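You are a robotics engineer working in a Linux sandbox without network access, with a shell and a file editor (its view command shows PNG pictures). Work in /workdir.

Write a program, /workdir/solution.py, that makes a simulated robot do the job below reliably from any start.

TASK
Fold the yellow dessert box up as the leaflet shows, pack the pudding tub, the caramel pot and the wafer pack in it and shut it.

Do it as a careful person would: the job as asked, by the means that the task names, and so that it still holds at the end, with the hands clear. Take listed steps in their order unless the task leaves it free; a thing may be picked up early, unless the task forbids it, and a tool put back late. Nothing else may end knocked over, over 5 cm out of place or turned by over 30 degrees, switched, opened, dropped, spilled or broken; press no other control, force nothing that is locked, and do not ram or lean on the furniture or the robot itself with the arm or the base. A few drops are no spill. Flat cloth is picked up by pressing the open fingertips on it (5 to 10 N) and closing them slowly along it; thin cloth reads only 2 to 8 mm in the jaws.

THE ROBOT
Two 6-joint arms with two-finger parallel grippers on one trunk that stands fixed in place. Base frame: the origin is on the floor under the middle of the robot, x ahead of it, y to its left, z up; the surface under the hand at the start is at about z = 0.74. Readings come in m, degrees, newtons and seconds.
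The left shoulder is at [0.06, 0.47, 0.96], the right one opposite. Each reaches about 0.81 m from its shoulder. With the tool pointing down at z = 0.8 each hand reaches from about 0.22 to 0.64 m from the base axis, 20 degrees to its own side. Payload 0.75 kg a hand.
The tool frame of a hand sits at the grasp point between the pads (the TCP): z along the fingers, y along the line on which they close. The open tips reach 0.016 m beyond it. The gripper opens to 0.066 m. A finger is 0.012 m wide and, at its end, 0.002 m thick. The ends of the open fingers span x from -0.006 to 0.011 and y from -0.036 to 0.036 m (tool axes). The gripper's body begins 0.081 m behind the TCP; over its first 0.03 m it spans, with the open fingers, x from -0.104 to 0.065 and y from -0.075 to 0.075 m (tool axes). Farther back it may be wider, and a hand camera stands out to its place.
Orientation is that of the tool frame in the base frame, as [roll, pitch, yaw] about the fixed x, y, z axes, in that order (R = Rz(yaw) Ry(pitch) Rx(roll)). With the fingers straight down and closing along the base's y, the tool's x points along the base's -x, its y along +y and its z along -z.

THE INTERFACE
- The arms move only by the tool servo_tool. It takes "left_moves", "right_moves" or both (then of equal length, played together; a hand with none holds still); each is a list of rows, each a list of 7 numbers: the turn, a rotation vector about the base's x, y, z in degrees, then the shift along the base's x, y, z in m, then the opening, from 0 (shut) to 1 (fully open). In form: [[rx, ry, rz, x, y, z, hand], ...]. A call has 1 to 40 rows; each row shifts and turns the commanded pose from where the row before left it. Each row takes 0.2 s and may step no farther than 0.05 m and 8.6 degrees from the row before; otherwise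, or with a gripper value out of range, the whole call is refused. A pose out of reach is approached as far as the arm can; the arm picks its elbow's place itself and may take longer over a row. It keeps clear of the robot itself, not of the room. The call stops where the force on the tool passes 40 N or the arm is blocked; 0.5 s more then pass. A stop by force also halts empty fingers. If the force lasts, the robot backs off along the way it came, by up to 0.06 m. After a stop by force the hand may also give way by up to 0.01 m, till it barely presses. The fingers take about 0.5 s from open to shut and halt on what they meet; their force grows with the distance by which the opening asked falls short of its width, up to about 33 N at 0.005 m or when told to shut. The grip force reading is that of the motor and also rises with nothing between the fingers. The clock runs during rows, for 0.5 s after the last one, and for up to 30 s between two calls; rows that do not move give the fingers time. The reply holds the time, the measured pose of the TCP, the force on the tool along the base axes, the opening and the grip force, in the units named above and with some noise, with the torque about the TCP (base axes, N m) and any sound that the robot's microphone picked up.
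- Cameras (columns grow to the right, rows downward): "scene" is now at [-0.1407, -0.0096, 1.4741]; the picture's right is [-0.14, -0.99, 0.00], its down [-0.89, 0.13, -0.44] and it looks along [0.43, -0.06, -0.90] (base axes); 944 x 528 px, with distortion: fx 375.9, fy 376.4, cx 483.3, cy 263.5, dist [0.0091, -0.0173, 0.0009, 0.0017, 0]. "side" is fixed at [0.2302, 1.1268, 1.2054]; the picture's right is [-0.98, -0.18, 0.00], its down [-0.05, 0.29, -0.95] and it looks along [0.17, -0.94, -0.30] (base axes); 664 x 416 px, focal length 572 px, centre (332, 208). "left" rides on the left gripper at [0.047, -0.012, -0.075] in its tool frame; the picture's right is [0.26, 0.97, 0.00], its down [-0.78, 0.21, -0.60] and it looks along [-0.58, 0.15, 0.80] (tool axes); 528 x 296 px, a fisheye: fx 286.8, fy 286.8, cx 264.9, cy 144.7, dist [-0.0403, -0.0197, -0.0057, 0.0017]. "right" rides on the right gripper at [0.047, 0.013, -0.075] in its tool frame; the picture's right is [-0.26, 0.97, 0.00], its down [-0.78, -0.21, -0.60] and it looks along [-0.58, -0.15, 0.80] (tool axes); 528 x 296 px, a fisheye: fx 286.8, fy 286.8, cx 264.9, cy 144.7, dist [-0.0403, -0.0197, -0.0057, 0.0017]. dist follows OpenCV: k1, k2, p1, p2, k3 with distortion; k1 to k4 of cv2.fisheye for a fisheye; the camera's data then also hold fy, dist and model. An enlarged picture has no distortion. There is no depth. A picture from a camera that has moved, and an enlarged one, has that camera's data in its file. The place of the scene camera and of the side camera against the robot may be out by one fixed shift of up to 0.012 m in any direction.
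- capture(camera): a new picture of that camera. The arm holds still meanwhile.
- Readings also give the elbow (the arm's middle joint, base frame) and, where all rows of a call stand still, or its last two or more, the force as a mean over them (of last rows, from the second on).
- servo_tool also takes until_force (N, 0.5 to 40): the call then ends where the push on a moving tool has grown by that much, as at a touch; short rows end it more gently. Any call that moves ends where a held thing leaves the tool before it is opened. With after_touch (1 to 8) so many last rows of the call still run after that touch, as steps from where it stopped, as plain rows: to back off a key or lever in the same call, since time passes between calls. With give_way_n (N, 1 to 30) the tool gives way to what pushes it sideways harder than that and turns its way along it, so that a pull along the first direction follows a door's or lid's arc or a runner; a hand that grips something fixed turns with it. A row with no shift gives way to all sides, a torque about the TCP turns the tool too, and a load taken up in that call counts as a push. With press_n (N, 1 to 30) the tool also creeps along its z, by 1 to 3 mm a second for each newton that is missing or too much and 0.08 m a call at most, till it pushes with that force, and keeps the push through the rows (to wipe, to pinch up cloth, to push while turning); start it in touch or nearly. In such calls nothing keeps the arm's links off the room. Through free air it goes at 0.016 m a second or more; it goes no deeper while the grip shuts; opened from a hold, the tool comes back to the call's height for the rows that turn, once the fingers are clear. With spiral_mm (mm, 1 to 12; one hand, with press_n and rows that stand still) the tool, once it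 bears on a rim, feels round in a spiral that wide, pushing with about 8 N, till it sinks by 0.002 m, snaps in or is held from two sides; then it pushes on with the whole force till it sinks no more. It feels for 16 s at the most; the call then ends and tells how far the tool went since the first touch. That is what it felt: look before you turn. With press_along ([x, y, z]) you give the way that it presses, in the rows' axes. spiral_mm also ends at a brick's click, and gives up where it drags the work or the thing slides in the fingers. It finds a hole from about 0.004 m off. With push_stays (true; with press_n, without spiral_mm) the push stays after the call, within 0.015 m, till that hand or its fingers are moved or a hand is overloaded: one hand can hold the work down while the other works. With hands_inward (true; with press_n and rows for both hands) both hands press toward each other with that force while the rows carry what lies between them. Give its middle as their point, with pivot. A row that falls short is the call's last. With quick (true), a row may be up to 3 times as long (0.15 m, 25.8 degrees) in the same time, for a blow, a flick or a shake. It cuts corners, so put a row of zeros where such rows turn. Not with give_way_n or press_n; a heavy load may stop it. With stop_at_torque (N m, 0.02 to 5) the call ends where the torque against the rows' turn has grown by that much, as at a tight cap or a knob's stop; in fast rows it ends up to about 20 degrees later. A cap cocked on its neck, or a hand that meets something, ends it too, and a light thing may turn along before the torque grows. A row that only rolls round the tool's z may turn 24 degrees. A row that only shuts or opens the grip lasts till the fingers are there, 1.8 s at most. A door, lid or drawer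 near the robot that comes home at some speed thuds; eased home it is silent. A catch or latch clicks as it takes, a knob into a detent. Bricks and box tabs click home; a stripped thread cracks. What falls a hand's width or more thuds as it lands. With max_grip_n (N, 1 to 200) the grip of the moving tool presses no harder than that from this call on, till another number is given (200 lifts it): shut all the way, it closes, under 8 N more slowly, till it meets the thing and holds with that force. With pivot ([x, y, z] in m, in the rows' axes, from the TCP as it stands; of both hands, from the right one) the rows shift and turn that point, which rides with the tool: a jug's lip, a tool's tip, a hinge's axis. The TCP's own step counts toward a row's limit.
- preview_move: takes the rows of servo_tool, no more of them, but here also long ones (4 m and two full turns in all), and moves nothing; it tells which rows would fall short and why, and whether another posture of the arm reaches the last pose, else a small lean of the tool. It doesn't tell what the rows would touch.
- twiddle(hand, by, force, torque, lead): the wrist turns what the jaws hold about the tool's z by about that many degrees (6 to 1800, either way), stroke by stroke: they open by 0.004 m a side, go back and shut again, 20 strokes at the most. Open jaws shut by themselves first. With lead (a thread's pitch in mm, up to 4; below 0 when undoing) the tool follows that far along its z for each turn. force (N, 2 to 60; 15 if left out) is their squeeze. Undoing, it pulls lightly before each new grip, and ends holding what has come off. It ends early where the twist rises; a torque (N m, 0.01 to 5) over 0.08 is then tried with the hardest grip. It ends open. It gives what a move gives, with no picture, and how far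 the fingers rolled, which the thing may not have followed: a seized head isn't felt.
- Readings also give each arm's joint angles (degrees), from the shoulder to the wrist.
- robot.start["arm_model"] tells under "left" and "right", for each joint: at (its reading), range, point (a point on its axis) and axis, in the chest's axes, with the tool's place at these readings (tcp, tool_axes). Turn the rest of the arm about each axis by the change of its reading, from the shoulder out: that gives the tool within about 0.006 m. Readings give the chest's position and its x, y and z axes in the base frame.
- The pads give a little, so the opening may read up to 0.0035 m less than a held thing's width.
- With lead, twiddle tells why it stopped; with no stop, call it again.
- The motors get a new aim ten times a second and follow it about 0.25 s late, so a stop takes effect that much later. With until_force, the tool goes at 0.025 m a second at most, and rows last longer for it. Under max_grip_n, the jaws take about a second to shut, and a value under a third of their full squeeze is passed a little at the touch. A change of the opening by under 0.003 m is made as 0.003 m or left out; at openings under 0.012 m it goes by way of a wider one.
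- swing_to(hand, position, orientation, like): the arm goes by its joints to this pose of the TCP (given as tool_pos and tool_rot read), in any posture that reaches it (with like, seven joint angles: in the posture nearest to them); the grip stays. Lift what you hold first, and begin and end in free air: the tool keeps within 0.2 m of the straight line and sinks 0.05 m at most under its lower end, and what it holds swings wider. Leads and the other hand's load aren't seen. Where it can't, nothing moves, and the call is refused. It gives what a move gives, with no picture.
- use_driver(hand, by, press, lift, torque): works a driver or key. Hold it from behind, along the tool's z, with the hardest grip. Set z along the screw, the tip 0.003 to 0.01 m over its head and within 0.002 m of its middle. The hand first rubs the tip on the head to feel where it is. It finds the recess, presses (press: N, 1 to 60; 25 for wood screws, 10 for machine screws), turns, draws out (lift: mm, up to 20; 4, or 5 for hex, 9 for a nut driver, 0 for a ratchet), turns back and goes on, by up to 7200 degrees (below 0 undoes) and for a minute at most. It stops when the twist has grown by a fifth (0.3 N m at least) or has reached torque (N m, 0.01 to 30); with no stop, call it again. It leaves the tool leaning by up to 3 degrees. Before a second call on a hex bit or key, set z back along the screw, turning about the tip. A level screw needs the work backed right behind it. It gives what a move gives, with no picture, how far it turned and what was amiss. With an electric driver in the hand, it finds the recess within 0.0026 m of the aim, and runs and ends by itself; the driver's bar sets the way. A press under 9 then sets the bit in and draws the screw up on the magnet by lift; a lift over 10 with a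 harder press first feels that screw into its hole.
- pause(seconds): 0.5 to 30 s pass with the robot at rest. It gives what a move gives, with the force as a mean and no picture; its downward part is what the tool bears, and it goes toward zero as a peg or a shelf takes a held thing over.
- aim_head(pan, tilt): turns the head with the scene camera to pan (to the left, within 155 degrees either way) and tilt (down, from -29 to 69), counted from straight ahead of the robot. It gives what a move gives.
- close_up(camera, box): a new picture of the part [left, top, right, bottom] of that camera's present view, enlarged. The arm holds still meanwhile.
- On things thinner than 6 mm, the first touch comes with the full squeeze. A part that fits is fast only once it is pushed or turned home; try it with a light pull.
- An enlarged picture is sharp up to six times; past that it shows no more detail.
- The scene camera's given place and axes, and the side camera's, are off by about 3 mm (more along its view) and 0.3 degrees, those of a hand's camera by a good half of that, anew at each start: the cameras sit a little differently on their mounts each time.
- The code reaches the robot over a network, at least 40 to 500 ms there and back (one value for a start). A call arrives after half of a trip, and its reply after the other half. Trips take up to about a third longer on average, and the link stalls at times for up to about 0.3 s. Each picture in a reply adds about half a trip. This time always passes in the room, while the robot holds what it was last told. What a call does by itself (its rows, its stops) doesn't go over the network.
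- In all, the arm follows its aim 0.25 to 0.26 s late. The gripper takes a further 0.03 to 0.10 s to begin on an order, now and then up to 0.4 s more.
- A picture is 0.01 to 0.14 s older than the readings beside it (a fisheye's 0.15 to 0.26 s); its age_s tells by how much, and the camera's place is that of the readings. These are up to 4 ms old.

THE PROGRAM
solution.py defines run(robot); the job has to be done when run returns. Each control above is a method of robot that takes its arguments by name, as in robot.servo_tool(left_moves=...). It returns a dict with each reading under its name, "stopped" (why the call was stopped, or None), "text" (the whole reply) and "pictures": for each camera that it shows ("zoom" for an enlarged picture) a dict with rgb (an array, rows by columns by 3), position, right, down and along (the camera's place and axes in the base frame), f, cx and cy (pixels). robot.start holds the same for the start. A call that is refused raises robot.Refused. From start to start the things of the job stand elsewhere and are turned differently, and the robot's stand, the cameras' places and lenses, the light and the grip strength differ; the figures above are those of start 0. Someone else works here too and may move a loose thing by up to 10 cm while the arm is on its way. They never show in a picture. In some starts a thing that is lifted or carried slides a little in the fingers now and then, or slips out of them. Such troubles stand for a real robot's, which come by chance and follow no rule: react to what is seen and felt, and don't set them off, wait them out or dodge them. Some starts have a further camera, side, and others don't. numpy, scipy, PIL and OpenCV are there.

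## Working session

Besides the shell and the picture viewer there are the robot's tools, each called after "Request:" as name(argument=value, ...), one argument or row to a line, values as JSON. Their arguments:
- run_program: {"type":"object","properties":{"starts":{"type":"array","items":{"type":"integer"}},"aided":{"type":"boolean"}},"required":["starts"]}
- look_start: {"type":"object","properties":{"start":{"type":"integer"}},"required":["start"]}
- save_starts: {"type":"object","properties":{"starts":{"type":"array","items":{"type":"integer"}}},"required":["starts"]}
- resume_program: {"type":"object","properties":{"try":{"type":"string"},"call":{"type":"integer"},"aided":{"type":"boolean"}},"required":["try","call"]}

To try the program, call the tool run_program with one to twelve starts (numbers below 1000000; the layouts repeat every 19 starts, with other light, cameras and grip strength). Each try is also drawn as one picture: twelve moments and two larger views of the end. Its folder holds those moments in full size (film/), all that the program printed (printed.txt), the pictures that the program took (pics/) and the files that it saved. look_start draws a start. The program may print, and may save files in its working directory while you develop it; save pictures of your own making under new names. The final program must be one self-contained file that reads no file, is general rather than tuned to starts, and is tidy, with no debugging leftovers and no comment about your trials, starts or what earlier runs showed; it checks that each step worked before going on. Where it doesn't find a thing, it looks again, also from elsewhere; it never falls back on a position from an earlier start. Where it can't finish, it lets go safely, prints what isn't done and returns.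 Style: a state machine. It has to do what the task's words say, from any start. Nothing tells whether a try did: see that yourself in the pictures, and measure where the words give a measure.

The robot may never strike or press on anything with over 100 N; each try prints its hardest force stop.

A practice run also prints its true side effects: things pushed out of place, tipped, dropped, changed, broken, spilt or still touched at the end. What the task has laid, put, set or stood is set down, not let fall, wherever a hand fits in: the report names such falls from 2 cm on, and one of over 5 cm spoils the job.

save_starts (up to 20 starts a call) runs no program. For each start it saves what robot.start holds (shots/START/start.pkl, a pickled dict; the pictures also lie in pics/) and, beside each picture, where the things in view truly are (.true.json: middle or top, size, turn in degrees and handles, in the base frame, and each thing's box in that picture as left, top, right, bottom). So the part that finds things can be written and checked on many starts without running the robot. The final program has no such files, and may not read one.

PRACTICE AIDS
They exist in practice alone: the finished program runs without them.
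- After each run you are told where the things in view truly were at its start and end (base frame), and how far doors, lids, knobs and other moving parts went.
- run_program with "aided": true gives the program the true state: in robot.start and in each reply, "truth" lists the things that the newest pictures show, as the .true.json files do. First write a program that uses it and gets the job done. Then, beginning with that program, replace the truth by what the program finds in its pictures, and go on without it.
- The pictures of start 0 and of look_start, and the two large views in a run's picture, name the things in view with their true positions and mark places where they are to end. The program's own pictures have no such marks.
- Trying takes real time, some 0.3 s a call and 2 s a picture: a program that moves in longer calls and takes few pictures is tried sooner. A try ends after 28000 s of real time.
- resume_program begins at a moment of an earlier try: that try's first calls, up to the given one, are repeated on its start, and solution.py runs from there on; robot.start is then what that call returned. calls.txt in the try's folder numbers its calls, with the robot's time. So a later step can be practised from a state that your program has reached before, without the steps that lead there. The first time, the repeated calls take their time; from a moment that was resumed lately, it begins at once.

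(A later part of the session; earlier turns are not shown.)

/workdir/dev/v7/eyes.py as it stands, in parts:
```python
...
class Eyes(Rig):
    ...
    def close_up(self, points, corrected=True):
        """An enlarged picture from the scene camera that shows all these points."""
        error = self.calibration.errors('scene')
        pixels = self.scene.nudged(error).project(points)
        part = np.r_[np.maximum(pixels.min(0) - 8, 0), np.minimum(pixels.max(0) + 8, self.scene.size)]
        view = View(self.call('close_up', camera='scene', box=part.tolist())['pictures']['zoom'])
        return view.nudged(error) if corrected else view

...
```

View /tmp/m.png

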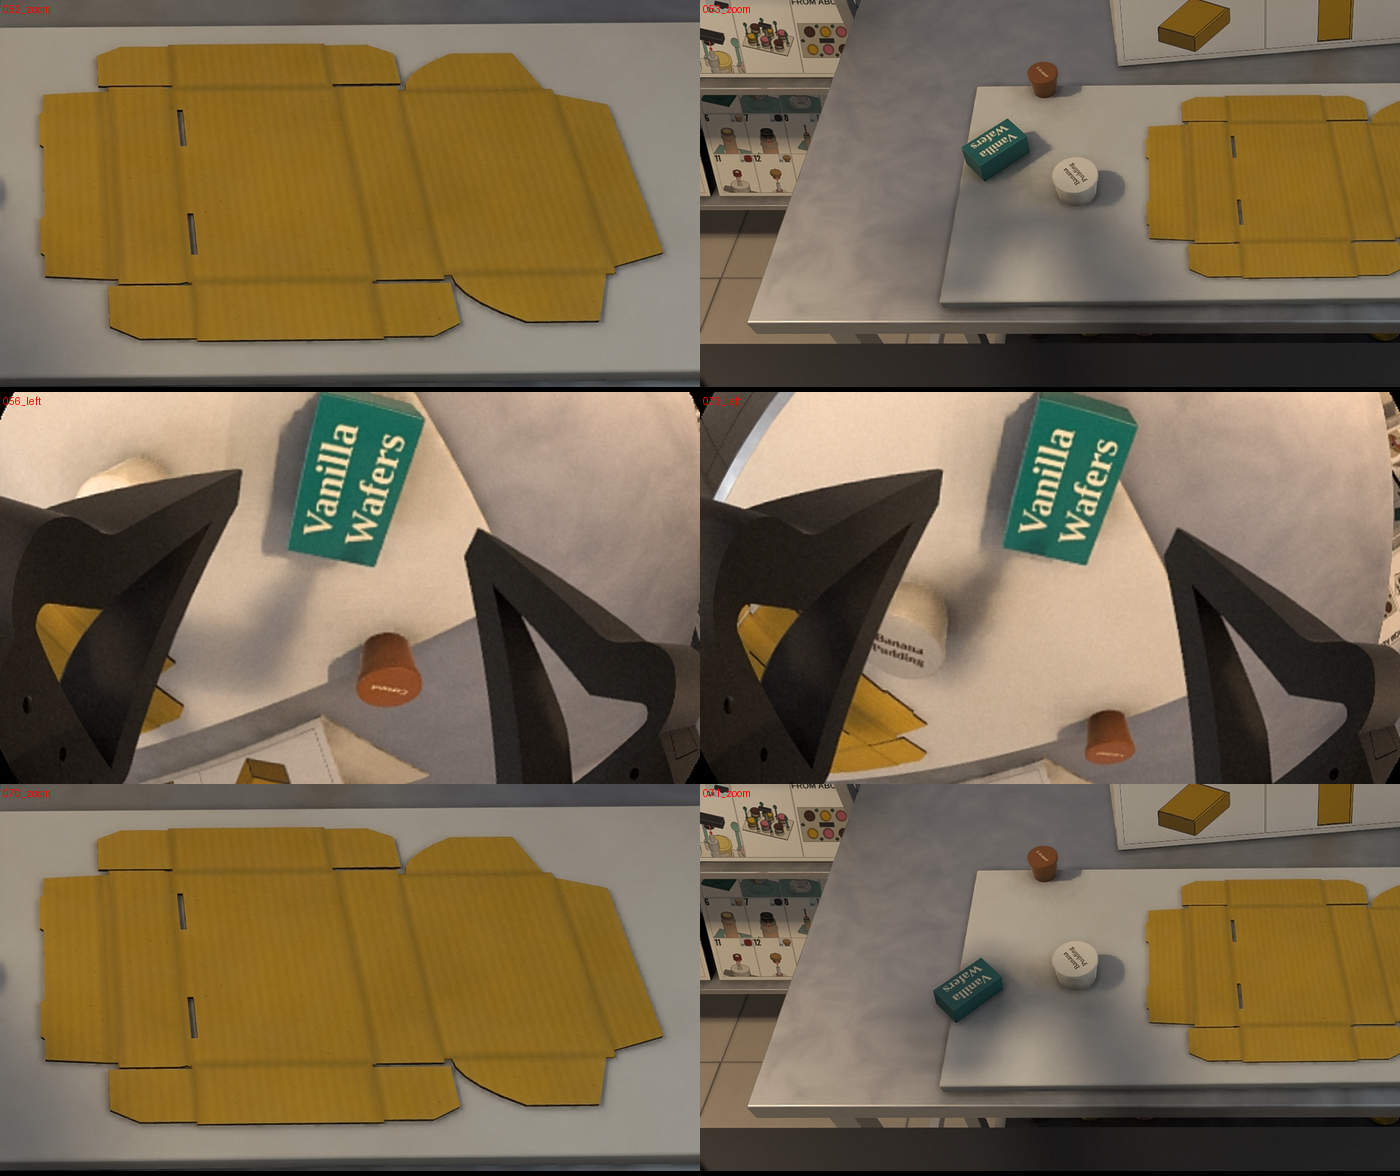

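```bash
cd /workdir/dev; cat act.py
```

```text
# ---- Folding ----

def park(rig, *arms):
    """Take hands that touch nothing out of the way and out of the picture."""
    height = rig.box.corners()[:, 2].max() - BOARD_TOP + 0.05 if rig.box else 0.15
    ways = {}
    for arm in arms:
        if not arm.parked:
            arm.trim = np.zeros(6)
            rest = dict(p=np.array([0.32, 0.45 * arm.side, 0.95]), R=leaning(-arm.side * X))
            ways[arm] = rig.travel(arm, rest, max(height, 0.1))
    if ways:
        rig.together(ways, quick=True, max_grip_n=200)
    for arm in ways:
        if arm.adrift:
            rig.regain(arm)
        arm.parked = True


def let_go(rig, *arms):
    """Ease off, open what is shut, and draw back along the fingers."""
    ways = {arm: [dict(force=0 * Z, rows=2), dict(gap=max(arm.gap, 0.03), rows=1 if arm.gap > 0.03 else 4),
                  dict(p=arm.p - 0.045 * arm.R[:, 2])] for arm in arms if not arm.parked}
    if ways:
        rig.together(ways)


def reaching(arm, place, leant):
    """Tool axes with as little more lean as it takes to reach a place."""
    for more in range(0, 16, 2):
        if arm.chain.slack(**at(place, leant(more))) > 0.02:
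            break
    return leant(more)


def hold(rig, arm, u, v, lean, towards=None, closing=None, force=20, gap=0.0, height=3):
    """Press on the box from above with both fingertips."""
    box = rig.box
    place = box.at(u, v, height)
    towards = box.along(*towards) if towards else unit((arm.chain.points[0] - place) * [1, 1, 0])
    R = reaching(arm, place, lambda more: leaning(box.along(*(closing or (-arm.side, 0))), towards, lean + more))
    rig.go(arm, at(place + 0.015 * Z, R, gap=gap))
    rig.settle(arm, within=0.003)
    rig.move(arm, at(place, R, step=0.008), dict(force=-force * Z))


def drag(rig, goal, v):
    """Slide the box over the board under the two right fingertips."""
    arm = rig.right
    hold(rig, arm, 0, v, 15, towards=(0, -1), force=6, gap=0.06)
    T = turn(Z, goal.yaw - rig.box.yaw)
    p = goal.at(0, 0) + T @ (arm.p - rig.box.at(0, 0))
    rig.move(arm, dict(force=2 * unit(p - arm.p) - 6 * Z), dict(p=p, R=T @ arm.R, step=0.011), wait=2)
    rig.box = goal


class Hook:
    """The outer finger of an open hand, as a hook under a cut edge that turns about a crease."""

    def __init__(self, rig, arm, crease, edge, tilt=12, lean=10):
        self.rig, self.arm, self.edge = rig, arm, edge
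        point, axis = rig.box.on('base', *PANELS[crease][1]), unit(rig.box.along(*HINGES[crease][1]))
        self.pivot = point + axis * ((edge - point) @ axis)
        spoke = edge - self.pivot
        self.out, self.length = unit(spoke * [1, 1, 0]), np.linalg.norm(spoke)
        self.start = np.degrees(np.arcsin(spoke[2] / self.length))
        across = axis * np.sign(axis @ (arm.chain.points[0] - edge))
        tilt = min(tilt, np.interp(edge[0], [0.24, 0.26, 0.28, 0.3], [5, 12, 17, 35]))  # the robot's own deck is close
        R = reaching(arm, edge - 0.025 * self.out,
                     lambda more: turn(np.cross(Z, self.out), tilt - more / 3) @ leaning(np.cross(Z, across), across, lean + more))
        roll = max(abs(arm.chain.posture(self.pivot + self.length * unit(self.out + k * Z), R)[0][5]) for k in (0, 1, 2, 9))
        self.R = R @ turn(Z, 180) if roll > np.radians(170) else R
        self.corner = tip(np.sign(self.R[:, 1] @ self.out)) - 0.004 * np.sign(self.R[2, 0]) * min(lean / 10, 1) * X
        self.depth, self.push, self.arc = 0, 0, []

    def at(self, point, share=1, **more):
        """The waypoint with a point on the pad, a share of the hook's depth up from the tip."""
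        return at(point, self.R, self.corner - share * self.depth * Z, **more)

    def catch(self, push, lowest, depth=0.012):
        """Come down outside the edge and bear on it, no lower than lowest over the board or than the other finger allows."""
        lowest = max(lowest, 0.001 - FULL_GAP * abs(self.R[2, 1]))
        self.depth, self.push = min(depth, self.edge[2] - BOARD_TOP - lowest), push
        self.rig.go(self.arm, self.at(self.edge + 0.012 * (self.out - self.R[:, 2]), 0, gap=FULL_GAP))
        self.rig.settle(self.arm, within=0.0015)
        self.rig.move(self.arm, self.at(self.edge + 0.01 * self.out, step=0.008, force=-2 * Z),
                      self.at(self.edge, force=-Z - push * self.out, rows=3), dict(rows=1))

    def swing(self, top, pace, moment=0.1, press=0):
        """Take the edge up to an angle; toward the upright the finger goes over to the outer face."""
        for angle in np.linspace(self.start, top, int((top - self.start) / pace) + 2)[1:]:
            c, s, over = np.cos(np.radians(angle)), np.sin(np.radians(angle)), np.interp(angle, [60, 90], [0, 1])
            radial, normal, r = c * self.out + s * Z, c * Z - s * self.out, self.length - 0.012 * over
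            force = moment / r * min((angle - self.start) / 15, 1) * normal - np.interp(angle, [30, 60], [self.push, 0]) * radial
            self.arc.append(self.at(self.pivot + r * radial - 0.0015 * over * normal, 1 - over, force=force, rows=1))
        self.rig.move(self.arm, *self.arc, *[dict(force=press * normal)] * (press > 0), wait=2)
        if press:
            self.rig.move(self.arm, dict(force=normal), *self.arc[-2:-7:-1])

    def leave(self, rise):
        """Let the edge go, outward and upward."""
        p = self.arm.p
        self.rig.move(self.arm, dict(p=p + 0.012 * self.out + rise * Z, force=0 * Z, rows=3), dict(p=p + 0.03 * self.out + 0.045 * Z))


def prime_side(rig, s, top):
    """Pin one side down and lift the whole blank by the opposite, overhanging one: the pinned side keeps a slant."""
    if s == FAR:
        hold(rig, rig.right, 118, -133, 0, closing=(0, 1), gap=0.064)
        hook = Hook(rig, rig.left, ('side', s), rig.box.on(('side', -s), -139.7, 30), lean=12)
    else:
        hold(rig, rig.left, -118, 45, 10, towards=(0, 1), closing=(0, 1), gap=0.064)
        hook = Hook(rig, rig.right, ('side', s), rig.box.on(('side', -s), 139.7, -45), lean=25)
    hook.catch(1.7, -0.012)
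    hook.swing(top, 4, moment=0.25)
    rig.move(hook.arm, *hook.arc[-2::-1], hook.at(hook.edge, force=0 * Z))
    hook.leave(0)
    rig.box.bends['side', s] = 9


def fold_side(rig, s, press):
    """Fold a side far over, so that it springs back to about upright."""
    edge = rig.box.on(('side', s), s * 139.7, -38)
    hook = Hook(rig, rig.right, ('side', s), edge, lean=10 if s == NEAR else 20)
    hook.catch(1.7, 0 if rig.floor(edge, 0.002) == BOARD_TOP else -0.008)
    hook.swing(150, 8, press=press)
    hook.leave(0.03)
    rig.box.bends['side', s] = 80


def fold_ear(rig, arm, ear, lean, squeeze):
    """Sweep an ear round with the outer finger, held low, and squeeze it toward its side."""
    box, s, out = rig.box, ear[1], PANELS[ear][2][1]
    R = leaning(box.along(-out, 0), box.along(0, out), lean)
    outer = np.sign(R[:, 1] @ box.along(s, 0))

    def finger(u, v, gap, fu=0, fv=0, height=10, **more):
        return at(box.at(s * u, out * v, height), R, tip(outer, gap / 1000), gap=gap / 1000, force=box.along(s * fu, out * fv), **more)

    v = 104 if out > 0 else 101
    way = [(138, v, 66), (94, v, 50, -1), (76, v - 3, 44, -1.2)] if box.bends[ear] < 55 else [(62, 104, 44)]
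    rig.go(arm, finger(*way[0], height=60))
    rig.settle(arm, within=0.003)
    rig.move(arm, *[finger(*point) for point in way], finger(62, 90, 44, -0.8, -0.8), finger(54, 70, 44, 0, -1), step=0.01)
    way = (55, 48, 36, 0.5, -1), (60, 40, 27, 0.8, -0.8), (66, 34, 18, 1, -0.7), (73, 31, 10, 1.5, -0.5)
    rig.move(arm, *[finger(*point) for point in way[:squeeze]], step=0.008, wait=2)
    rig.move(arm, finger(54, 40, 10, height=25, rows=3), finger(52, 50, 10, height=80, rows=3))
    box.bends[ear] = 68 + 5 * squeeze


def grip_side(rig, arm, s, lean=23):
    """Take a side by its faces, which stands it upright."""
    box, v = rig.box, 22 * arm.side
    R = leaning(box.along(-arm.side, 0), box.along(0, arm.side), lean)
    rig.go(arm, at(box.at(s * 97, v + 3 * arm.side, 65), R, gap=0.05))
    rig.move(arm, at(box.at(s * 95, v, 20), R, step=0.015), at(box.at(s * 91.5, v, 20), R, gap=0, rows=4), wait=2)
    box.bends['side', s] = 90


def raise_front(rig):
    """Tilt the blank by its near side, hook the front edge, and swing the front wall up."""
    box, holder = rig.box, rig.right
    grip_side(rig, holder, NEAR)
    held = holder.p
    rig.move(holder, dict(p=held + box.along(0.003, 0, 0.04), step=0.008, force=box.along(0, 0.7)))
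    hook = Hook(rig, rig.left, 'front', box.on('inner', 0, 168) + 0.0192 * Z, tilt=20, lean=0)
    hook.catch(1.9, 0.002)
    rig.move(holder, dict(p=held, step=0.008, force=box.along(0, 1.5)), dict(force=box.along(0, 1, -15)))
    hook.swing(100, 6)
    hook.leave(0.03)
    box.bends['front'] = 50


def roll_front(rig):
    """Stand the front wall up, roll the inner wall over the ears and pinch it against them."""
    box, arm = rig.box, rig.left
    grip_side(rig, rig.right, NEAR)
    rig.move(rig.right, dict(force=box.along(0, 1, -15)))

    def finger(v, height, gap, fv=0, fz=0, lean=0, up=0, side=-1, **more):
        R = leaning(box.along(0, 1), box.along(0, 1), lean)
        local = tip(side, gap / 1000) - np.array([0, 0.4 * up + 2 * (up > 0), up]) / 1000
        return at(box.at(28, v, height), R, local, gap=gap / 1000, force=box.along(0, fv, fz), **more)

    angles = np.radians([20, 35, 50, 65, 80, 95])
    over = [finger(62 - 40 * s + 3 * c, 50 + 40 * c + 3 * s, gap, -2.3 * c * c, -2.8 * s, 14, rows=2)
            for c, s, gap in zip(np.cos(angles), np.sin(angles), (66, 66, 66, 62, 56, 51))]
    down = finger(25, 36, 46, 0, -2.5, 13, rows=2), finger(31, 24, 39, 0, -2, 10, rows=2), finger(39, 19, 29, 0, -1, 6, rows=2)
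    if box.bends['rim'] + box.bends['inner'] < 65:
        _, v, height = box.measure(box.on('inner', 0, 168))
        rig.go(arm, finger(v + 30, height, 0, lean=28, up=12), height=0.13)
        way = []
        for angle in np.linspace(np.degrees(np.arctan2(height, v - 66.6)), 90, 9):
            c, s, push = np.cos(np.radians(angle)), np.sin(np.radians(angle)), np.interp(angle, [30, 70], [1.5, 0])
            way.append(finger(66.6 + 101 * c + 1.5 * s, 101 * s, np.interp(angle, [45, 90], [0, 60]),
                              -push * c - 0.5 * s, 0.5 * c - push * s, np.interp(angle, [50, 90], [28, 12]), 12, rows=1 if way else 6))
        rig.move(arm, *way)
        rig.move(arm, *over[:3])
        rig.move(arm, *over[3:])
        rig.move(arm, *down, finger(39, 3.5, 30, 0, -8, rows=5), wait=2)
        rig.move(arm, finger(39, 5, 30, rows=2), finger(54, 5, 14, rows=4), dict(rows=2), dict(finger(58.5, 8, 9, rows=2), gap=0))
    else:  # creased already: the rim stands higher, so the finger keeps to the inner wall's face, where it cannot jam
        rig.go(arm, finger(122, 60, 66, lean=42, side=1), height=0.13)
        way = (112, 26, 66, 0), (92, 28, 66, -1.5), (78, 36, 66, -2.8), (68, 39, 66, -3.2)
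        rig.move(arm, *[finger(*point, lean=42, side=1) for point in way], step=0.008, wait=3)
        rig.move(arm, finger(68, 39, 52, -3.2, lean=30, side=1, rows=4), finger(68, 38, 45, -3, lean=16, side=1, rows=5), wait=1)
        rig.move(arm, *down, wait=2)
        rig.move(arm, finger(54, 15, 14, rows=4), dict(rows=2), dict(finger(58.5, 13, 9, rows=2), gap=0))
    rig.move(arm, dict(rows=2), wait=5)
    box.bends.update({'front': 90, 'rim': 80, 'inner': 100, **{(part, s): 90 for part in ('side', 'front ear') for s in (NEAR, FAR)}})
    if 0.006 < rig.gap(arm) < 0.013:
        rig.move(arm, dict(rows=2), max_grip_n=6)
        seat_pinched_wall(rig)
    rig.move(arm, finger(38, 16, 60, rows=5), finger(38, 30, 60))


def seat_pinched_wall(rig):
    """While the left hand pinches the front wall, press its rim down with the right hand till the tabs click."""
    arm = rig.right
    let_go(rig, arm)
    pinched = rig.box.measure(rig.pose(rig.left)[0])[1]
    box = Box(*rig.box.at(0, pinched - 63.3)[:2], rig.box.yaw)
    R = leaning(box.along(1, 0.8), box.along(-1, -0.9), 33)
    rig.move(arm, at(box.at(-104, 10, 80), R, gap=0), at(box.at(-88, 62, 70), R), at(box.at(-72, 62, 64), R), step=0.015)
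    rig.settle(arm, within=0.0015)
    rig.move(arm, at(box.at(-72, 62, 52), R, step=0.008))
    for force in 14, 20, 26:
        if rig.heard.count('click') < 2:
            rig.move(arm, dict(force=-force * Z), wait=2)
    rig.move(arm, dict(force=0 * Z, rows=3), at(box.at(-80, 55, 80), R))


def press_rim(rig, lean, force):
    """Press on the top of the front wall with both fingertips of the left hand."""
    box, arm = rig.box, rig.left
    R = leaning(box.along(-1, 0), box.along(0, 1), lean)
    corner = tip() - 0.004 * np.sign(R[2, 0]) * X
    rig.go(arm, at(box.at(0, 62, 70), R, corner, gap=0.06))
    rig.settle(arm, within=0.0015)
    rig.move(arm, at(box.at(0, 62, 51), R, corner, step=0.008), dict(force=-force * Z), wait=2)


def on_front_wall(box, u=-15, height=22, **more):
    """The waypoint with the fingers on both faces of the front wall."""
    return at(box.at(u, 63.3, height), leaning(box.along(0, 1), box.along(-1, 0), 20), **more)


def grip_front_wall(rig):
    rig.go(rig.left, on_front_wall(rig.box, -28, 65, gap=0.04))
    rig.move(rig.left, on_front_wall(rig.box, step=0.015), dict(gap=0, rows=3), wait=3)
    if not 0.005 < rig.gap(rig.left) < 0.016:
        raise Setback('the fingers missed the front wall')


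def slide_tray(rig, goal):
    """Slide the box over the board by its front wall."""
    grip_front_wall(rig)
    rig.move(rig.left, on_front_wall(goal, step=0.011), wait=2)
    rig.settle(rig.left, within=0.004, tries=1)
    rig.box = goal


def raise_back(rig):
    """Tip the tray by its front wall, hook the end of the flap, and swing the back wall up."""
    box, holder, grip = rig.box, rig.left, on_front_wall(rig.box)
    grip_front_wall(rig)
    edge, T = box.at(0, 68, 0), turn(box.along(-1, 0), 10)
    rig.move(holder, dict(p=edge + T @ (grip['p'] - edge), R=T @ grip['R'], rows=4))
    hook = Hook(rig, rig.right, 'back', box.on('flap', 15, -272) + 0.041 * Z, tilt=35, lean=0)
    hook.catch(0.8, 0.002, depth=0.024)
    rig.move(holder, dict(grip, rows=4), dict(force=-12 * Z))
    hook.swing(96, 4)
    rig.move(hook.arm, *[dict(point, force=point['force'] / 2) for point in hook.arc[:int(0.46 * len(hook.arc)):-1]])
    hook.leave(0.03)
    box.bends.update(back=33, lid=5)


def wing_jaws(box, s, roll, out, v, gap, flip=1, slant=0, **more):
    """The waypoint with the fingers along a wing's crease, rolled round it and so far out from it."""
    c, n = np.cos(np.radians(roll)), np.sin(np.radians(roll))
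    R = frame(box.along(s * c * slant, 1, n * slant, 'lid'), flip * box.along(-s * n, 0, c, 'lid'))
    return at(box.on('lid', s * (87.1 + out * c), v, out * n), R, gap=gap / 1000, **more)


def turn_wing(rig, s):
    """Turn a wing up by its faces; the lid is bent forward meanwhile, so that it stays steep."""
    box, arm, start = rig.box, rig.right, rig.box.bends['wing', s]
    rig.go(arm, wing_jaws(box, s, start, 24, -250, 60), height=0.2)
    rig.move(arm, dict(rows=2), wing_jaws(box, s, start, 23, -200, 60, step=0.015), dict(gap=0, rows=3), wait=2)
    shapes = [box.bent({'lid': lid}) for lid in np.linspace(box.bends['lid'], 44, 18)]
    rig.move(arm, *[wing_jaws(shape, s, roll, 23, -200, 0, rows=1) for shape, roll in zip(shapes, np.linspace(start, 112, 18))], wait=2)
    rig.move(arm, wing_jaws(shapes[-1], s, 95, 28, -200, 50, rows=4), wing_jaws(shapes[-1], s, 95, 40, -290, 50))
    box.bends.update({('wing', s): 55, 'lid': 20})


def pinch_wing(rig, s, ahead):
    """Take wing and lid from outside and pinch the fold flat. The lid is pushed some degrees ahead, so that it lies on its finger."""
    box, arm = rig.box, rig.right

    def jaws(roll, *place, pushed=0, **more):
        return wing_jaws(box.bent({'back': box.bends['back'] + pushed}), s, roll, *place, -s, 0.34 * (180 - roll) / 60, **more)

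    rig.go(arm, jaws(120, -18, -305, 66), height=0.2)
    rig.move(arm, dict(rows=2), jaws(120, -18, -260, 66), dict(rows=2), jaws(120, -14, -190, 66), step=0.012, wait=1)
    way = [jaws(180 - half, 33 * np.cos(np.radians(half)) - 12 + half / 9, -190, 66 * np.sin(np.radians(half)), pushed=ahead, rows=2)
           for half in np.linspace(60, 0, 11)]
    rig.move(arm, jaws(120, 6, -190, 66, pushed=ahead, rows=4), *way[:5], wait=1)
    rig.move(arm, *way[5:], wait=3)
    rig.move(arm, jaws(160, 18, -190, 28, pushed=ahead / 2, rows=3), jaws(135, 5, -190, 66, rows=4), jaws(135, -5, -300, 66), step=0.02)
    box.bends['wing', s] = 92


def fold_flap(rig, top):
    """Take the flap by its faces and bend it beyond square. The tray is free to slide and to rock meanwhile."""
    box, arm, start = rig.box, rig.right, rig.box.bends['flap']
    heel, rock = box.at(0, -66.6), max(box.bends['back'] + box.bends['lid'] - 40, 0)

    def jaws(flap, v, gap, **more):
        shape, T = box.bent({'flap': flap}), turn(box.along(1, 0), np.interp(flap, [60, top], [0, rock]))
        R = T @ frame(shape.along(0, 1, 0, 'flap'), shape.along(0, 0, 1, 'flap'))
        return at(heel + T @ (shape.on('flap', 0, v) - heel), R, gap=gap / 1000, **more)

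    rig.go(arm, jaws(start, -300, 60), height=0.2)
    rig.move(arm, jaws(start, -250, 60, step=0.015), dict(gap=0, rows=3), wait=2)
    rig.move(arm, *[jaws(flap, -250, 0, rows=1) for flap in np.linspace(start, top, 28)[1:]], wait=2)
    rig.move(arm, *[jaws(flap, -250, 0, rows=1) for flap in np.linspace(top, 62, 13)[1:]], wait=2)
    rig.move(arm, dict(gap=0.05, rows=4), jaws(62, -300, 50), step=0.015)
    box.bends['flap'] = 60


def straddle(box, lid, fv=0, fz=0, **more):
    """The waypoint with one fingertip behind the back wall and the other on the lid."""
    shape = box.bent({'back': 90, 'lid': lid})
    heel, crease, up = box.at(0, -68.3, 28), shape.on('lid', 0, -114.7, -1.5), shape.along(0, -1, 0, 'lid')
    k = (crease - heel) @ up
    toe = crease + up * (np.sqrt(k * k + FULL_GAP ** 2 - (crease - heel) @ (crease - heel)) - k)
    return at(heel, frame(np.cross(toe - heel, box.along(1, 0)), toe - heel), tip(-1), gap=FULL_GAP, force=box.along(0, fv, fz), **more)


def raise_lid(rig):
    """Push the lid up and half over, and end astride of its crease."""
    box, arm = rig.box, rig.right

    def finger(back, lid, v, w, lean, push=0, shift=(0, 0, 0), **more):
        shape = box.bent({'back': back, 'lid': lid})
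        R, force = leaning(box.along(0, 1), box.along(0, -1), lean), push * shape.along(0, 0, 1, 'lid')
        return at(shape.on('lid', 0, v, w) + box.along(*shift) / 1000, R, tip(1), gap=FULL_GAP, force=force, **more)

    back, lid = box.bends['back'], box.bends['lid']
    more = np.clip(lid - 18, 0, 30)
    rig.go(arm, finger(back, lid, -238, 0, 35, shift=(0, -55, 70)), height=0.18)
    way = [finger(back, lid, -238, 0, 35, shift=(0, -35, 10)), finger(back, lid, -238, 0, 35, shift=(0, -16, -12))]
    for t in np.linspace(0, 1, 9):
        shape = back + t * (90 - back), lid + t * (28 + more - lid)
        way.append(finger(*shape, -224 + 30 * t * t, -3 - 8 * max(np.cos(np.radians(sum(shape))), 0), 35 - 0.7 * more * t, t))
    rig.move(arm, *way, step=0.012)
    rig.move(arm, finger(90, 28 + more, -165, -3, 34 - 0.5 * more, 1), finger(90, 28 + more, -146, -3, 36, 1), step=0.008, wait=2)
    behind = straddle(box, 36 + 0.7 * more, 1, -0.6)
    rig.move(arm, dict(behind, p=behind['p'] + box.along(0, -0.008, -0.004)), straddle(box, 48 + more / 3, 1.3, -1.4), step=0.005, wait=2)
    box.bends.update(back=90, lid=45 + more / 2)


def tuck_flap(rig):
    """Bend the flap under with both left fingertips, lower it behind the front wall and press the lid on."""
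    box, arm, holder = rig.box, rig.left, rig.right
    start, flap = box.bends['lid'], box.bends['flap']

    def fingers(lid, flap, w=-1.5, push=0, **more):
        shape = box.bent({'lid': lid, 'flap': flap})
        place = shape.on('flap', 0, -264, w)
        force = push * unit(shape.on('lid', 0, -114.7) - place) - 0.15 * push * Z
        return at(place, leaning(box.along(-1, 0), box.along(0, 1), 32), tip() - 0.005 * X, gap=0.05, force=force, **more)

    rig.go(arm, fingers(start, flap, -25))
    rig.settle(arm, within=0.0015)
    rig.move(arm, fingers(start, flap, step=0.008), wait=1)
    for lid, flap, push in (52, flap + 8, 1.5), (56, flap + 22, 2.5), (59, 98, 3), (63, 113, 3.3), (70, 113, 3.3), (75.5, 111, 3.2):
        lid = max(lid, min(start, 60))
        rig.together({arm: [fingers(lid, flap, push=push, rows=4)], holder: [straddle(box, lid - 3, 0.95 * push, rows=4)]}, wait=1)
        rig.settle(arm, holder, within=0.002, tries=2)
    rig.move(holder, straddle(box, 76, 4, -4, rows=3))
    arm.trim, holder.trim = np.zeros(6), np.zeros(6)
    away = dict(p=arm.p + box.along(0, 0.025, 0.004), force=0 * Z, rows=5)
    rig.together({arm: [away], holder: [straddle(box, 78, 0.5, -5, rows=5)]}, wait=1)
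    rig.move(holder, straddle(box, 88, 0, -7, rows=5), wait=2)
    rig.move(arm, dict(p=arm.p + 0.03 * Z))
    box.bends.update(lid=90, flap=90)


def press_lid(rig, force):
    """Press the front of the lid home while the right hand leaves, and let go slowly, or it may spring up again."""
    arm = rig.left
    hold(rig, arm, 0, 42, 25, towards=(0, 1), force=force, gap=0.05, height=49)
    let_go(rig, rig.right)
    park(rig, rig.right)
    rig.move(arm, dict(force=0 * Z, rows=6), dict(rows=4), dict(p=arm.p + 0.012 * Z, rows=18))
    rig.box.bends.update(back=88, lid=93, flap=86)
```

```bash
cd /workdir/dev; cat peek.py; cat job.py
```

```text
import re
SH={'right side':'Sn','left side':'Sf','right front ear':'FEn','left front ear':'FEf','front wall':'F','wall top':'T','inner wall':'I'}
def run(robot):
    s=robot.start
    print([l[:200] for l in s['text'].split('\n') if not re.match(r'(left_joint|right_joint|left_elbow|right_elbow|chest|head)',l)][:22])
    for cam,box in ('scene',[350,230,520,380]),('side',[230,120,380,230]):
        r=robot.close_up(camera=cam,box=box)
        T={t['name'].replace('yellow dessert box ',''):t for t in r.get('truth',[])}
        print(cam,T.get('yellow dessert box',{}).get('centre'),T.get('yellow dessert box',{}).get('yaw'),{SH[k]:t.get('now') for k,t in T.items() if k in SH})
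    robot.capture(camera='left')


# ---- Job ----

class GiveUp(Exception):
    """A step has failed too often."""


SIDES = [('side', NEAR), ('side', FAR)]
FRONT_EARS = [('front ear', FAR), ('front ear', NEAR)]
BACK_EARS = [('back ear', FAR), ('back ear', NEAR)]
WINGS = [('wing', NEAR), ('wing', FAR)]


class Job(Eyes):
    """The state machine. A state judges by the last look whether its step is done, and then returns the next state.
    Otherwise it acts and returns nothing: the hands let go, the robot looks, and the same state judges again."""

    NEED_ROOM = 'overhang', 'bring_front_near', 'fold_front_ears', 'raise_front_wall', 'bring_tray_near'

    def __init__(self, robot):
        super().__init__(robot)
        self.state, self.interrupted = 'survey', None
        self.tries, self.reviewed = collections.Counter(), False

    def work(self):
        try:
            while self.state != 'done':
                self.step()
            print('The box is folded, packed and shut.')
        except GiveUp as reason:
            print(f'Not done: {self.state.replace("_", " ")} and all that follows ({reason}).')
            with contextlib.suppress(Setback):
                self.withdraw()

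    def step(self):
        """Run the present state once. After a setback, or a picture that makes no sense, it is run again on a new look."""
        try:
            if not self.reviewed:
                self.review()
            if self.state in self.NEED_ROOM and self.in_the_way():
                self.state, self.interrupted = 'clear_space', self.state
            self.reviewed = False
            following = getattr(self, self.state)()
            if following:
                self.state, self.reviewed = following, True
        except (Setback, ValueError, IndexError, cv2.error) as setback:
            print(f'{self.state}: {setback}')
            self.attempt('recover', 25)

    def attempt(self, what, limit=4):
        """Count a try at something, and tell how many went before it."""
        self.tries[what] += 1
        if self.tries[what] > limit:
            raise GiveUp(f'{limit} tries to {what} were not enough')
        return self.tries[what] - 1

    def withdraw(self):
        with contextlib.suppress(Setback):
            let_go(self, self.left, self.right)
        park(self, self.left, self.right)

    def review(self):
        """Take the hands away and see how things stand."""
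        self.withdraw()
        if self.board:
            self.look_at_box()
            if self.state in ('survey', 'clear_space', 'pack', *self.NEED_ROOM):
                self.look_at_goods()

    def slack_creases(self, creases, least):
        """Those of the creases that are bent by less than they should be."""
        return [crease for crease in creases if self.box.bends[crease] < least]

    def middle(self, y):
        """The x of the board's middle line at a y."""
        return self.board.foot[0] - np.tan(np.radians(self.board.yaw)) * (y - self.board.foot[1])

    def overhanging(self):
        """The side that can be reached from below when it sticks out over the board's edge."""
        return NEAR if self.middle(-0.075) > 0.426 else FAR

    def is_at(self, goal, dx, dy, turned=5):
        return abs(self.box.x - goal.x) < dx and abs(self.box.y - goal.y) < dy and abs(self.box.yaw - goal.yaw) < turned

    def station(self, x, y):
        """The box at a working place, but farther off if the board is, and then farther left to stay in the left hand's reach."""
        farther = max(self.middle(y) - 0.465, 0)
        return Box(x + farther, y + 0.9 * farther, 0, self.box.bends)

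    def edge_station(self):
        """The blank with one side out over the board's edge."""
        middle = self.middle(-0.075)
        x = np.clip(0.405, middle - 0.058, middle - 0.04) if self.overhanging() == NEAR else np.clip(0.445, middle + 0.042, middle + 0.05)
        return Box(x, -0.075 - 1.2 * max(x - 0.405, 0), self.board.yaw, self.box.bends)

    def front_station(self):
        """The blank at the place where the left hand reaches all of its front."""
        return self.station(0.4, -0.022)

    def back_station(self):
        """The box at the place where the right hand reaches all of its lid."""
        return Box(max(0.41, self.middle(-0.07) - 0.08), -0.067, 1, self.box.bends)

    def slack_in(self, tray):
        """How much farther than the places in a tray the left hand could reach."""
        return min(self.left.chain.slack(**at(foot + 0.009 * Z, R)) for foot, R in (slot_pose(name, tray) for name in SLOTS))

    def packing_station(self):
        """The tray at the place where the left hand reaches all of its inside."""
        tray = self.station(0.39, -0.005)
        return Box(tray.x, tray.y + max(0.024 - self.slack_in(tray), 0), tray.yaw, tray.bends)

    def room(self):
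        """The y up to which the folding takes room."""
        return self.front_station().y + 0.21

    def in_the_way(self):
        return [name for name, place in self.goods.items()
                if GOODS[name].surface(place)[:, 1].min() < self.room() and not self.is_in_tray(place)]

    def overhangs(self, roughly=False):
        """Whether the blank is at the board's edge; the more tries that has taken, the less exact it has to be."""
        ease = max(self.tries['slide the blank over the edge'] / 3, 1) + roughly
        far_enough = abs(self.on_board(self.box.at(0, 0))[0]) > (0.031 if roughly else 0.034)
        return far_enough and self.is_at(self.edge_station(), 0.007 * ease, 0.014 * ease, 3 * ease)

    def is_rolled(self):
        return self.box.bends['front'] > 76 and self.box.bends['rim'] + self.box.bends['inner'] > 150

    def is_in_tray(self, place):
        return self.box.bends['rim'] > 45 and (np.abs(self.box.measure(place.foot)[:2]) < (90, 66)).all()

    def is_packed(self, name):
        place = self.goods[name]
        extent = np.abs(self.box.measure(GOODS[name].surface(place))[:, :2]).max(0)
        off = np.linalg.norm(self.box.measure(place.foot)[:2] - SLOTS[name].middle)
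        return not place.lying and (extent < (84, 52)).all() and off < 12

    def is_tucked(self):
        """Only a flap that is behind the front wall holds the lid this low."""
        return self.box.bends['back'] > 78 and self.box.bends['back'] + self.box.bends['lid'] > 160

    def set_aside(self, names):
        """Set one of these things aside, or else one that stands close to them. If there is no way to, they are looked for anew."""
        distance = {name: np.linalg.norm(place.foot - self.goods[names[0]].foot) for name, place in self.goods.items()}
        close = [name for name in sorted(distance, key=distance.get) if name not in names and distance[name] < 0.12]
        if not any(Transfer(self, name).set_aside() for name in names + close):
            del self.goods[names[0]]
            raise Setback(f'there is no way to take the {names[0]}')

    def slide_blank(self, goal):
        """Slide the blank by its base, or turn it by its lid if it is mainly askew."""
        if self.is_at(goal, 0.02, 0.025, 90) and abs(self.box.yaw - goal.yaw) > 3:
            drag(self, Box(self.box.x, self.box.y, goal.yaw, self.box.bends), -190)
        else:
            drag(self, goal, -10)

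    # The states, in their order.

    def survey(self):
        if self.board:
            return 'clear_space'
        self.attempt('find the box')
        self.search_blank()
        self.calibrate()
        self.look_at_board()

    def clear_space(self):
        """The three things must not stand where the blank is slid and folded."""
        if not self.in_the_way():
            return self.interrupted or 'overhang'
        self.attempt('clear space', 12)
        self.set_aside(sorted(self.in_the_way(), key=lambda name: -self.goods[name].foot[1]))

    def overhang(self):
        """Flat card cannot be taken off the board, so one side is slid out over the board's edge."""
        if self.overhangs():
            return 'calibrate_again'
        self.attempt('slide the blank over the edge', 9)
        self.slide_blank(self.edge_station())

    def calibrate_again(self):
        """The blank now lies where the hands will work, which is where their errors matter most.
        If that fails twice, the first calibration stands."""
        if self.loose:
            return 'prime_side'
        if self.attempt('calibrate') < 2:
            self.calibrate()
        self.look_at_board()
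        self.loose = list(SIDES)

    def prime_side(self):
        s = -self.overhanging()
        if self.box.bends['side', s] > 5:
            return 'fold_sides'
        if not self.overhangs(roughly=True):
            return 'overhang'
        prime_side(self, s, 38 + 5 * self.attempt('bend a side up'))

    def fold_sides(self):
        self.loose = SIDES + FRONT_EARS + BACK_EARS
        sides = self.slack_creases(SIDES, 66)
        if not sides:
            return 'fold_back_ears'
        s = self.overhanging() if len(sides) > 1 else sides[0][1]
        if s == self.overhanging() and self.box.bends['side', s] < 5 and not self.overhangs(roughly=True):
            return 'overhang'
        more = 3 * self.attempt(f'fold side {s}')
        hold(self, self.left, -20, 40, 28)
        fold_side(self, s, (10 if s == NEAR else 15) + more)

    def fold_back_ears(self):
        if not (ears := self.slack_creases(BACK_EARS, 64)):
            return 'bring_front_near'
        self.attempt('fold the back ears')
        hold(self, self.left, -20, 40, 28)
        for ear in ears:
            fold_ear(self, self.right, ear, 15, 3)

    def bring_front_near(self):
        goal, ease = self.front_station(), max(self.tries['slide the blank to the left'] / 3, 1)
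        if self.is_at(goal, 0.008 * ease, 0.01 * ease, 5 * ease):
            return 'fold_front_ears'
        self.attempt('slide the blank to the left', 6)
        self.slide_blank(goal)

    def fold_front_ears(self):
        if not (ears := self.slack_creases(FRONT_EARS, 64)):
            return 'stand_far_side'
        squeeze = 2 + self.attempt('fold the front ears')
        hold(self, self.right, 0, -38, 26, towards=(0, -1))
        for ear in ears:
            fold_ear(self, self.left, ear, 22 if ear[1] == FAR else 15, squeeze)

    def stand_far_side(self):
        """A side that leans out would let its ear jam the inner wall."""
        if self.box.bends['side', FAR] > 72 or self.tries['stand the far side up']:
            return 'raise_front_wall'
        self.attempt('stand the far side up')
        hold(self, self.right, 0, -38, 26, towards=(0, -1))
        grip_side(self, self.left, FAR, 25)

    def raise_front_wall(self):
        self.loose = SIDES + FRONT_EARS + BACK_EARS + ['front', 'rim', 'inner']
        if self.box.bends['front'] > 28:
            return 'roll_front_wall'
        self.attempt('raise the front wall')
        raise_front(self)

    def roll_front_wall(self):
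        """A wall that stands rolled is pinched once more unless both tabs have been heard to click."""
        if self.is_rolled() and (self.heard.count('click') > 1 or self.tries['pinch the wall again']):
            return 'seat_tabs'
        if self.left.chain.slack(**at(self.box.at(28, 54), leaning(Y))) < 0.008 and self.tries['slide the blank within reach'] < 4:
            self.attempt('slide the blank within reach')
            return drag(self, self.front_station(), -10)
        if self.is_rolled():
            self.attempt('pinch the wall again')
        else:
            self.attempt('roll the inner wall', 6)
            self.heard = ''
        roll_front(self)

    def seat_tabs(self):
        """The rim is pressed level, and once more and harder unless both tabs have been heard to click."""
        if not self.is_rolled():
            return 'roll_front_wall'
        if self.tries['seat the tabs'] >= (1 if self.heard.count('click') > 1 else 2):
            self.box.bends.update({'front': 90, 'rim': 85, 'inner': 95, **dict.fromkeys(SIDES + FRONT_EARS, 90)})
            self.loose = BACK_EARS + ['back', 'lid']
            return 'bring_back_near'
        press_rim(self, 20, 15 + 6 * self.attempt('seat the tabs'))

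    def bring_back_near(self):
        if self.is_at(self.back_station(), 0.012, 0.015, 4):
            return 'fold_wings' if self.box.bends['back'] + max(self.box.bends['lid'], 0) > 18 else 'square_back_ears'
        self.attempt('slide the tray to the right', 12)
        slide_tray(self, self.back_station())

    def square_back_ears(self):
        """An ear that stands out over the back wall would jam it."""
        ears = self.slack_creases(BACK_EARS, 87)
        if not ears or self.tries['square the back ears'] > self.tries['raise the back wall']:
            return 'raise_back_wall'
        self.attempt('square the back ears', 5)
        press_rim(self, 35, 15)
        for ear in ears:
            fold_ear(self, self.right, ear, 15, 4)

    def raise_back_wall(self):
        if self.box.bends['back'] > 18:
            return 'bring_back_near'
        if self.slack_creases(BACK_EARS, 87) and self.tries['square the back ears'] <= self.tries['raise the back wall']:
            return 'square_back_ears'
        self.attempt('raise the back wall')
        raise_back(self)

    def fold_wings(self):
        self.loose = ['back', 'lid', 'flap', *WINGS]
        if not (wings := self.slack_creases(WINGS, 80)):
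            return 'fold_flap'
        if not self.is_at(self.back_station(), 0.015, 0.025):
            return 'bring_back_near'
        s = wings[0][1]
        tried = self.attempt(f'fold wing {s}', 7)
        hold(self, self.left, 0, -12, 22, towards=(0, 1), force=22, gap=0.06)
        if self.box.bends['wing', s] < 40:
            turn_wing(self, s)
        else:
            pinch_wing(self, s, 2 + 3 * min(tried, 3))

    def fold_flap(self):
        if self.box.bends['flap'] > 46:
            return 'bring_tray_near'
        fold_flap(self, 112 + 5 * self.attempt('fold the flap'))

    def bring_tray_near(self):
        if self.is_at(self.packing_station(), 0.01, 0.01, 6) and self.slack_in(self.box) > 0.012:
            return 'pack'
        self.attempt('slide the tray to the left', 9)
        slide_tray(self, self.packing_station())

    def pack(self):
        for name in SLOTS:
            if name not in self.goods:
                raise Setback(f'the {name} is nowhere to be seen')
            if not self.is_packed(name):
                if not self.is_at(self.packing_station(), 0.018, 0.018, 8) or self.slack_in(self.box) < 0.009:
                    return 'bring_tray_near'
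                self.attempt(f'pack the {name}', 6)
                if not Transfer(self, name).pack():
                    self.set_aside([name])
                return None
        return 'shut_lid'

    def shut_lid(self):
        self.loose = ['back', 'lid', 'flap']
        if self.is_tucked():
            return 'press_lid_home'
        if not self.is_at(self.packing_station(), 0.02, 0.02, 8) and self.box.bends['back'] + self.box.bends['lid'] < 100:
            self.attempt('slide the tray back')
            return slide_tray(self, self.packing_station())
        self.attempt('shut the lid')
        press_rim(self, 35, 10)
        raise_lid(self)
        self.move(self.left, dict(force=0 * Z, rows=2), dict(p=self.left.p + 0.04 * Y + 0.025 * Z))
        park(self, self.left)
        self.look_at_box()
        if self.box.bends['back'] < 80 or (self.pose(self.right)[0] - self.right.p)[2] > 0.012:
            raise Setback('the fingers did not get astride of the lid')
        tuck_flap(self)
        press_lid(self, 15)

    def press_lid_home(self):
        if not self.is_tucked():
            return 'shut_lid'
        if lid_is_flush(self.close_up(self.box.corners()), self.box):
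            return 'done'
        press_lid(self, min(15 + 3 * self.attempt('press the lid home', 8), 24))


def run(robot):
    Job(robot).work()
```

View /workdir/runs/109_start219/film.png

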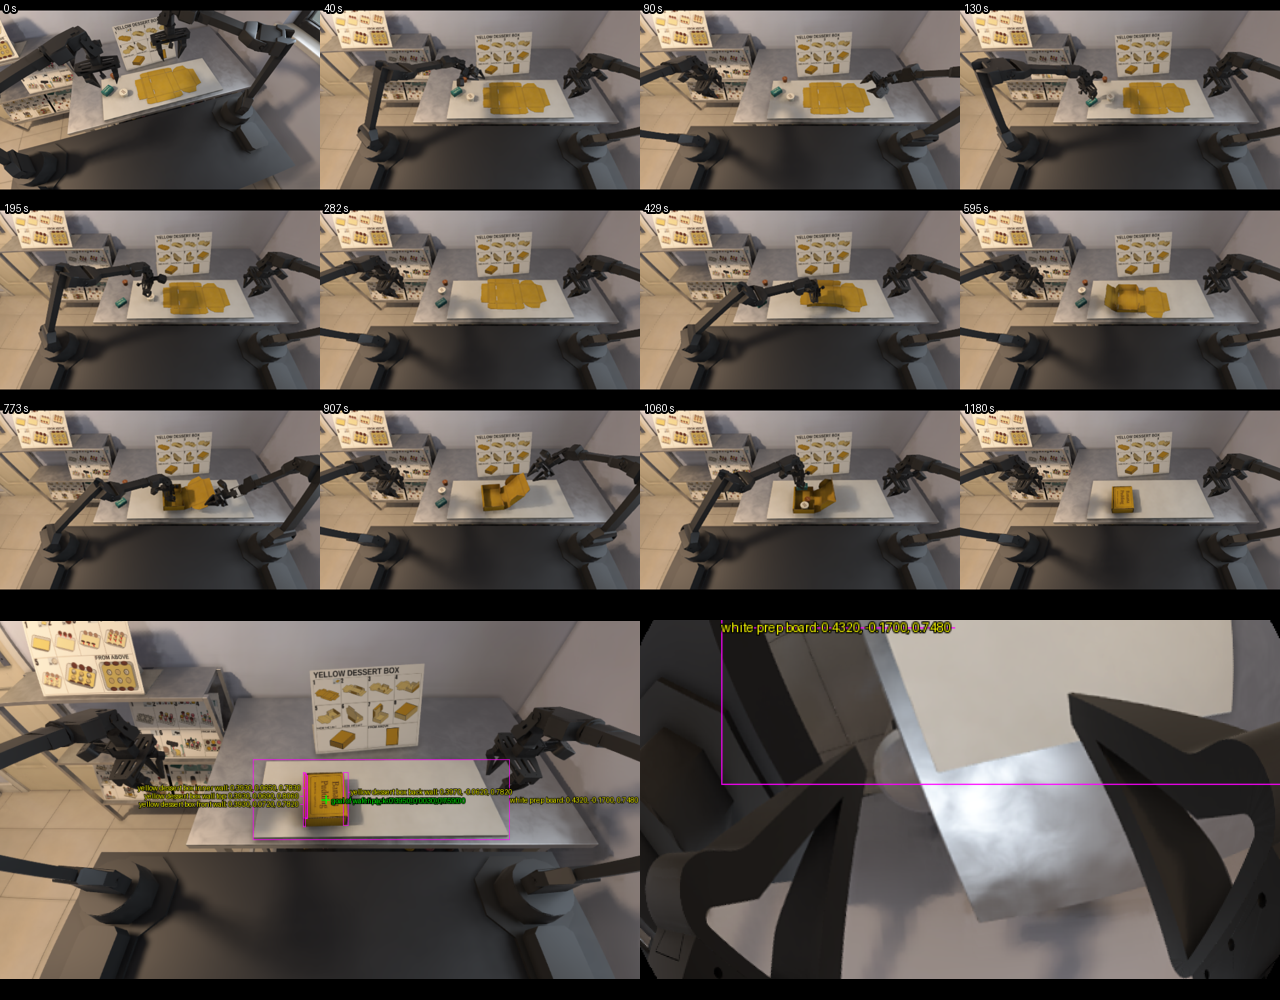

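```bash
cd /workdir; awk '$4!="servo_tool"{printf "%s:%s:%s ", $1,$2,$4}' runs/109_start219/calls.txt; tail -1 runs/109_start219/calls.txt; ls runs/109_start219/pics | grep png | tr '\n' ' '
```

```text
3:6.5:aim_head 4:6.6:capture 5:7.0:close_up 7:14.9:capture 9:18.9:capture 11:22.5:capture 13:26.3:capture 15:31.3:capture 17:35.8:capture 19:40.6:capture 21:45.0:capture 24:56.4:capture 26:61.4:capture 28:66.0:capture 30:71.6:capture 32:75.6:capture 34:80.4:capture 36:85.0:capture 38:89.8:capture 40:94.3:capture 41:95.4:close_up 42:95.9:close_up 44:101.1:capture 55:123.3:close_up 56:123.8:close_up 58:128.8:capture 73:154.0:close_up 74:154.5:close_up 76:160.4:capture 94:188.8:close_up 95:189.3:close_up 97:195.1:capture 115:226.3:close_up 116:226.9:close_up 122:239.9:close_up 123:240.4:close_up 124:241.1:close_up 126:248.9:capture 128:252.9:capture 130:256.7:capture 132:261.5:capture 134:265.9:capture 136:269.7:capture 138:273.6:capture 140:278.2:capture 143:289.5:capture 145:294.5:capture 147:298.5:capture 149:303.9:capture 151:308.7:capture 153:313.5:capture 155:318.1:capture 157:322.3:capture 159:326.2:capture 160:327.2:close_up 172:356.3:close_up 188:391.3:close_up 202:423.3:close_up 217:462.2:close_up 225:479.9:close_up 226:481.7:close_up 227:483.4:close_up 233:496.2:close_up 234:498.2:close_up 249:535.0:close_up 250:536.7:close_up 257:555.7:close_up 268:591.7:close_up 269:594.8:close_up 290:650.4:close_up 298:666.6:close_up 304:683.4:close_up 321:721.1:close_up 333:756.0:close_up 342:789.5:close_up 354:831.0:close_up 366:864.8:close_up 377:899.9:close_up 386:933.5:close_up 392:952.2:close_up 393:955.8:close_up 395:960.2:capture 413:992.0:close_up 414:995.2:close_up 416:1000.7:capture 435:1034.5:close_up 436:1037.6:close_up 438:1042.7:capture 462:1086.0:close_up 463:1089.2:close_up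 473:1121.0:close_up 504:1178.0:close_up 505:1179.9:close_up 505 1179.9 s close_up
000_left.png 000_right.png 000_scene.png 000_side.png 005_scene.png 006_zoom.png 009_left.png 011_left.png 014_left.png 016_left.png 019_left.png 021_left.png 024_left.png 026_left.png 031_right.png 034_right.png 036_right.png 039_right.png 041_right.png 044_right.png 046_right.png 049_right.png 051_scene.png 052_zoom.png 053_zoom.png 056_left.png 070_zoom.png 071_zoom.png 073_left.png 091_zoom.png 092_zoom.png 095_left.png 115_zoom.png 116_zoom.png 119_left.png 139_zoom.png 140_zoom.png 147_zoom.png 148_zoom.png 149_zoom.png 152_left.png 154_left.png 156_left.png 158_left.png 161_left.png 163_left.png 165_left.png 167_left.png 171_right.png 173_right.png 176_right.png 178_right.png 180_right.png 182_right.png 185_right.png 187_right.png 189_scene.png 190_zoom.png 203_zoom.png 221_zoom.png 236_zoom.png 253_zoom.png 262_zoom.png 263_zoom.png 264_zoom.png 270_zoom.png 271_zoom.png 288_zoom.png 289_zoom.png 296_zoom.png 308_zoom.png 309_zoom.png 332_zoom.png 341_zoom.png 347_zoom.png 365_zoom.png 378_zoom.png 388_zoom.png 401_zoom.png 414_zoom.png 425_zoom.png 435_zoom.png 441_zoom.png 442_zoom.png 445_left.png 463_zoom.png 464_zoom.png 466_left.png 486_zoom.png 487_zoom.png 489_left.png 514_zoom.png 515_zoom.png 526_zoom.png 558_zoom.png 559_zoom.png 
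```

```bash
cd /workdir; cat > solution.py <<'EOF'
def run(robot):
    s = robot.start
    print([l[:160] for l in s['text'].split('\n')][:8])
    r = robot.close_up(camera='scene', box=[300, 200, 500, 380])
    print([(t['name'], t.get('centre'), t.get('yaw')) for t in r.get('truth', []) if 'wafer' in t['name']])
EOF
```

```text
(no output)
```

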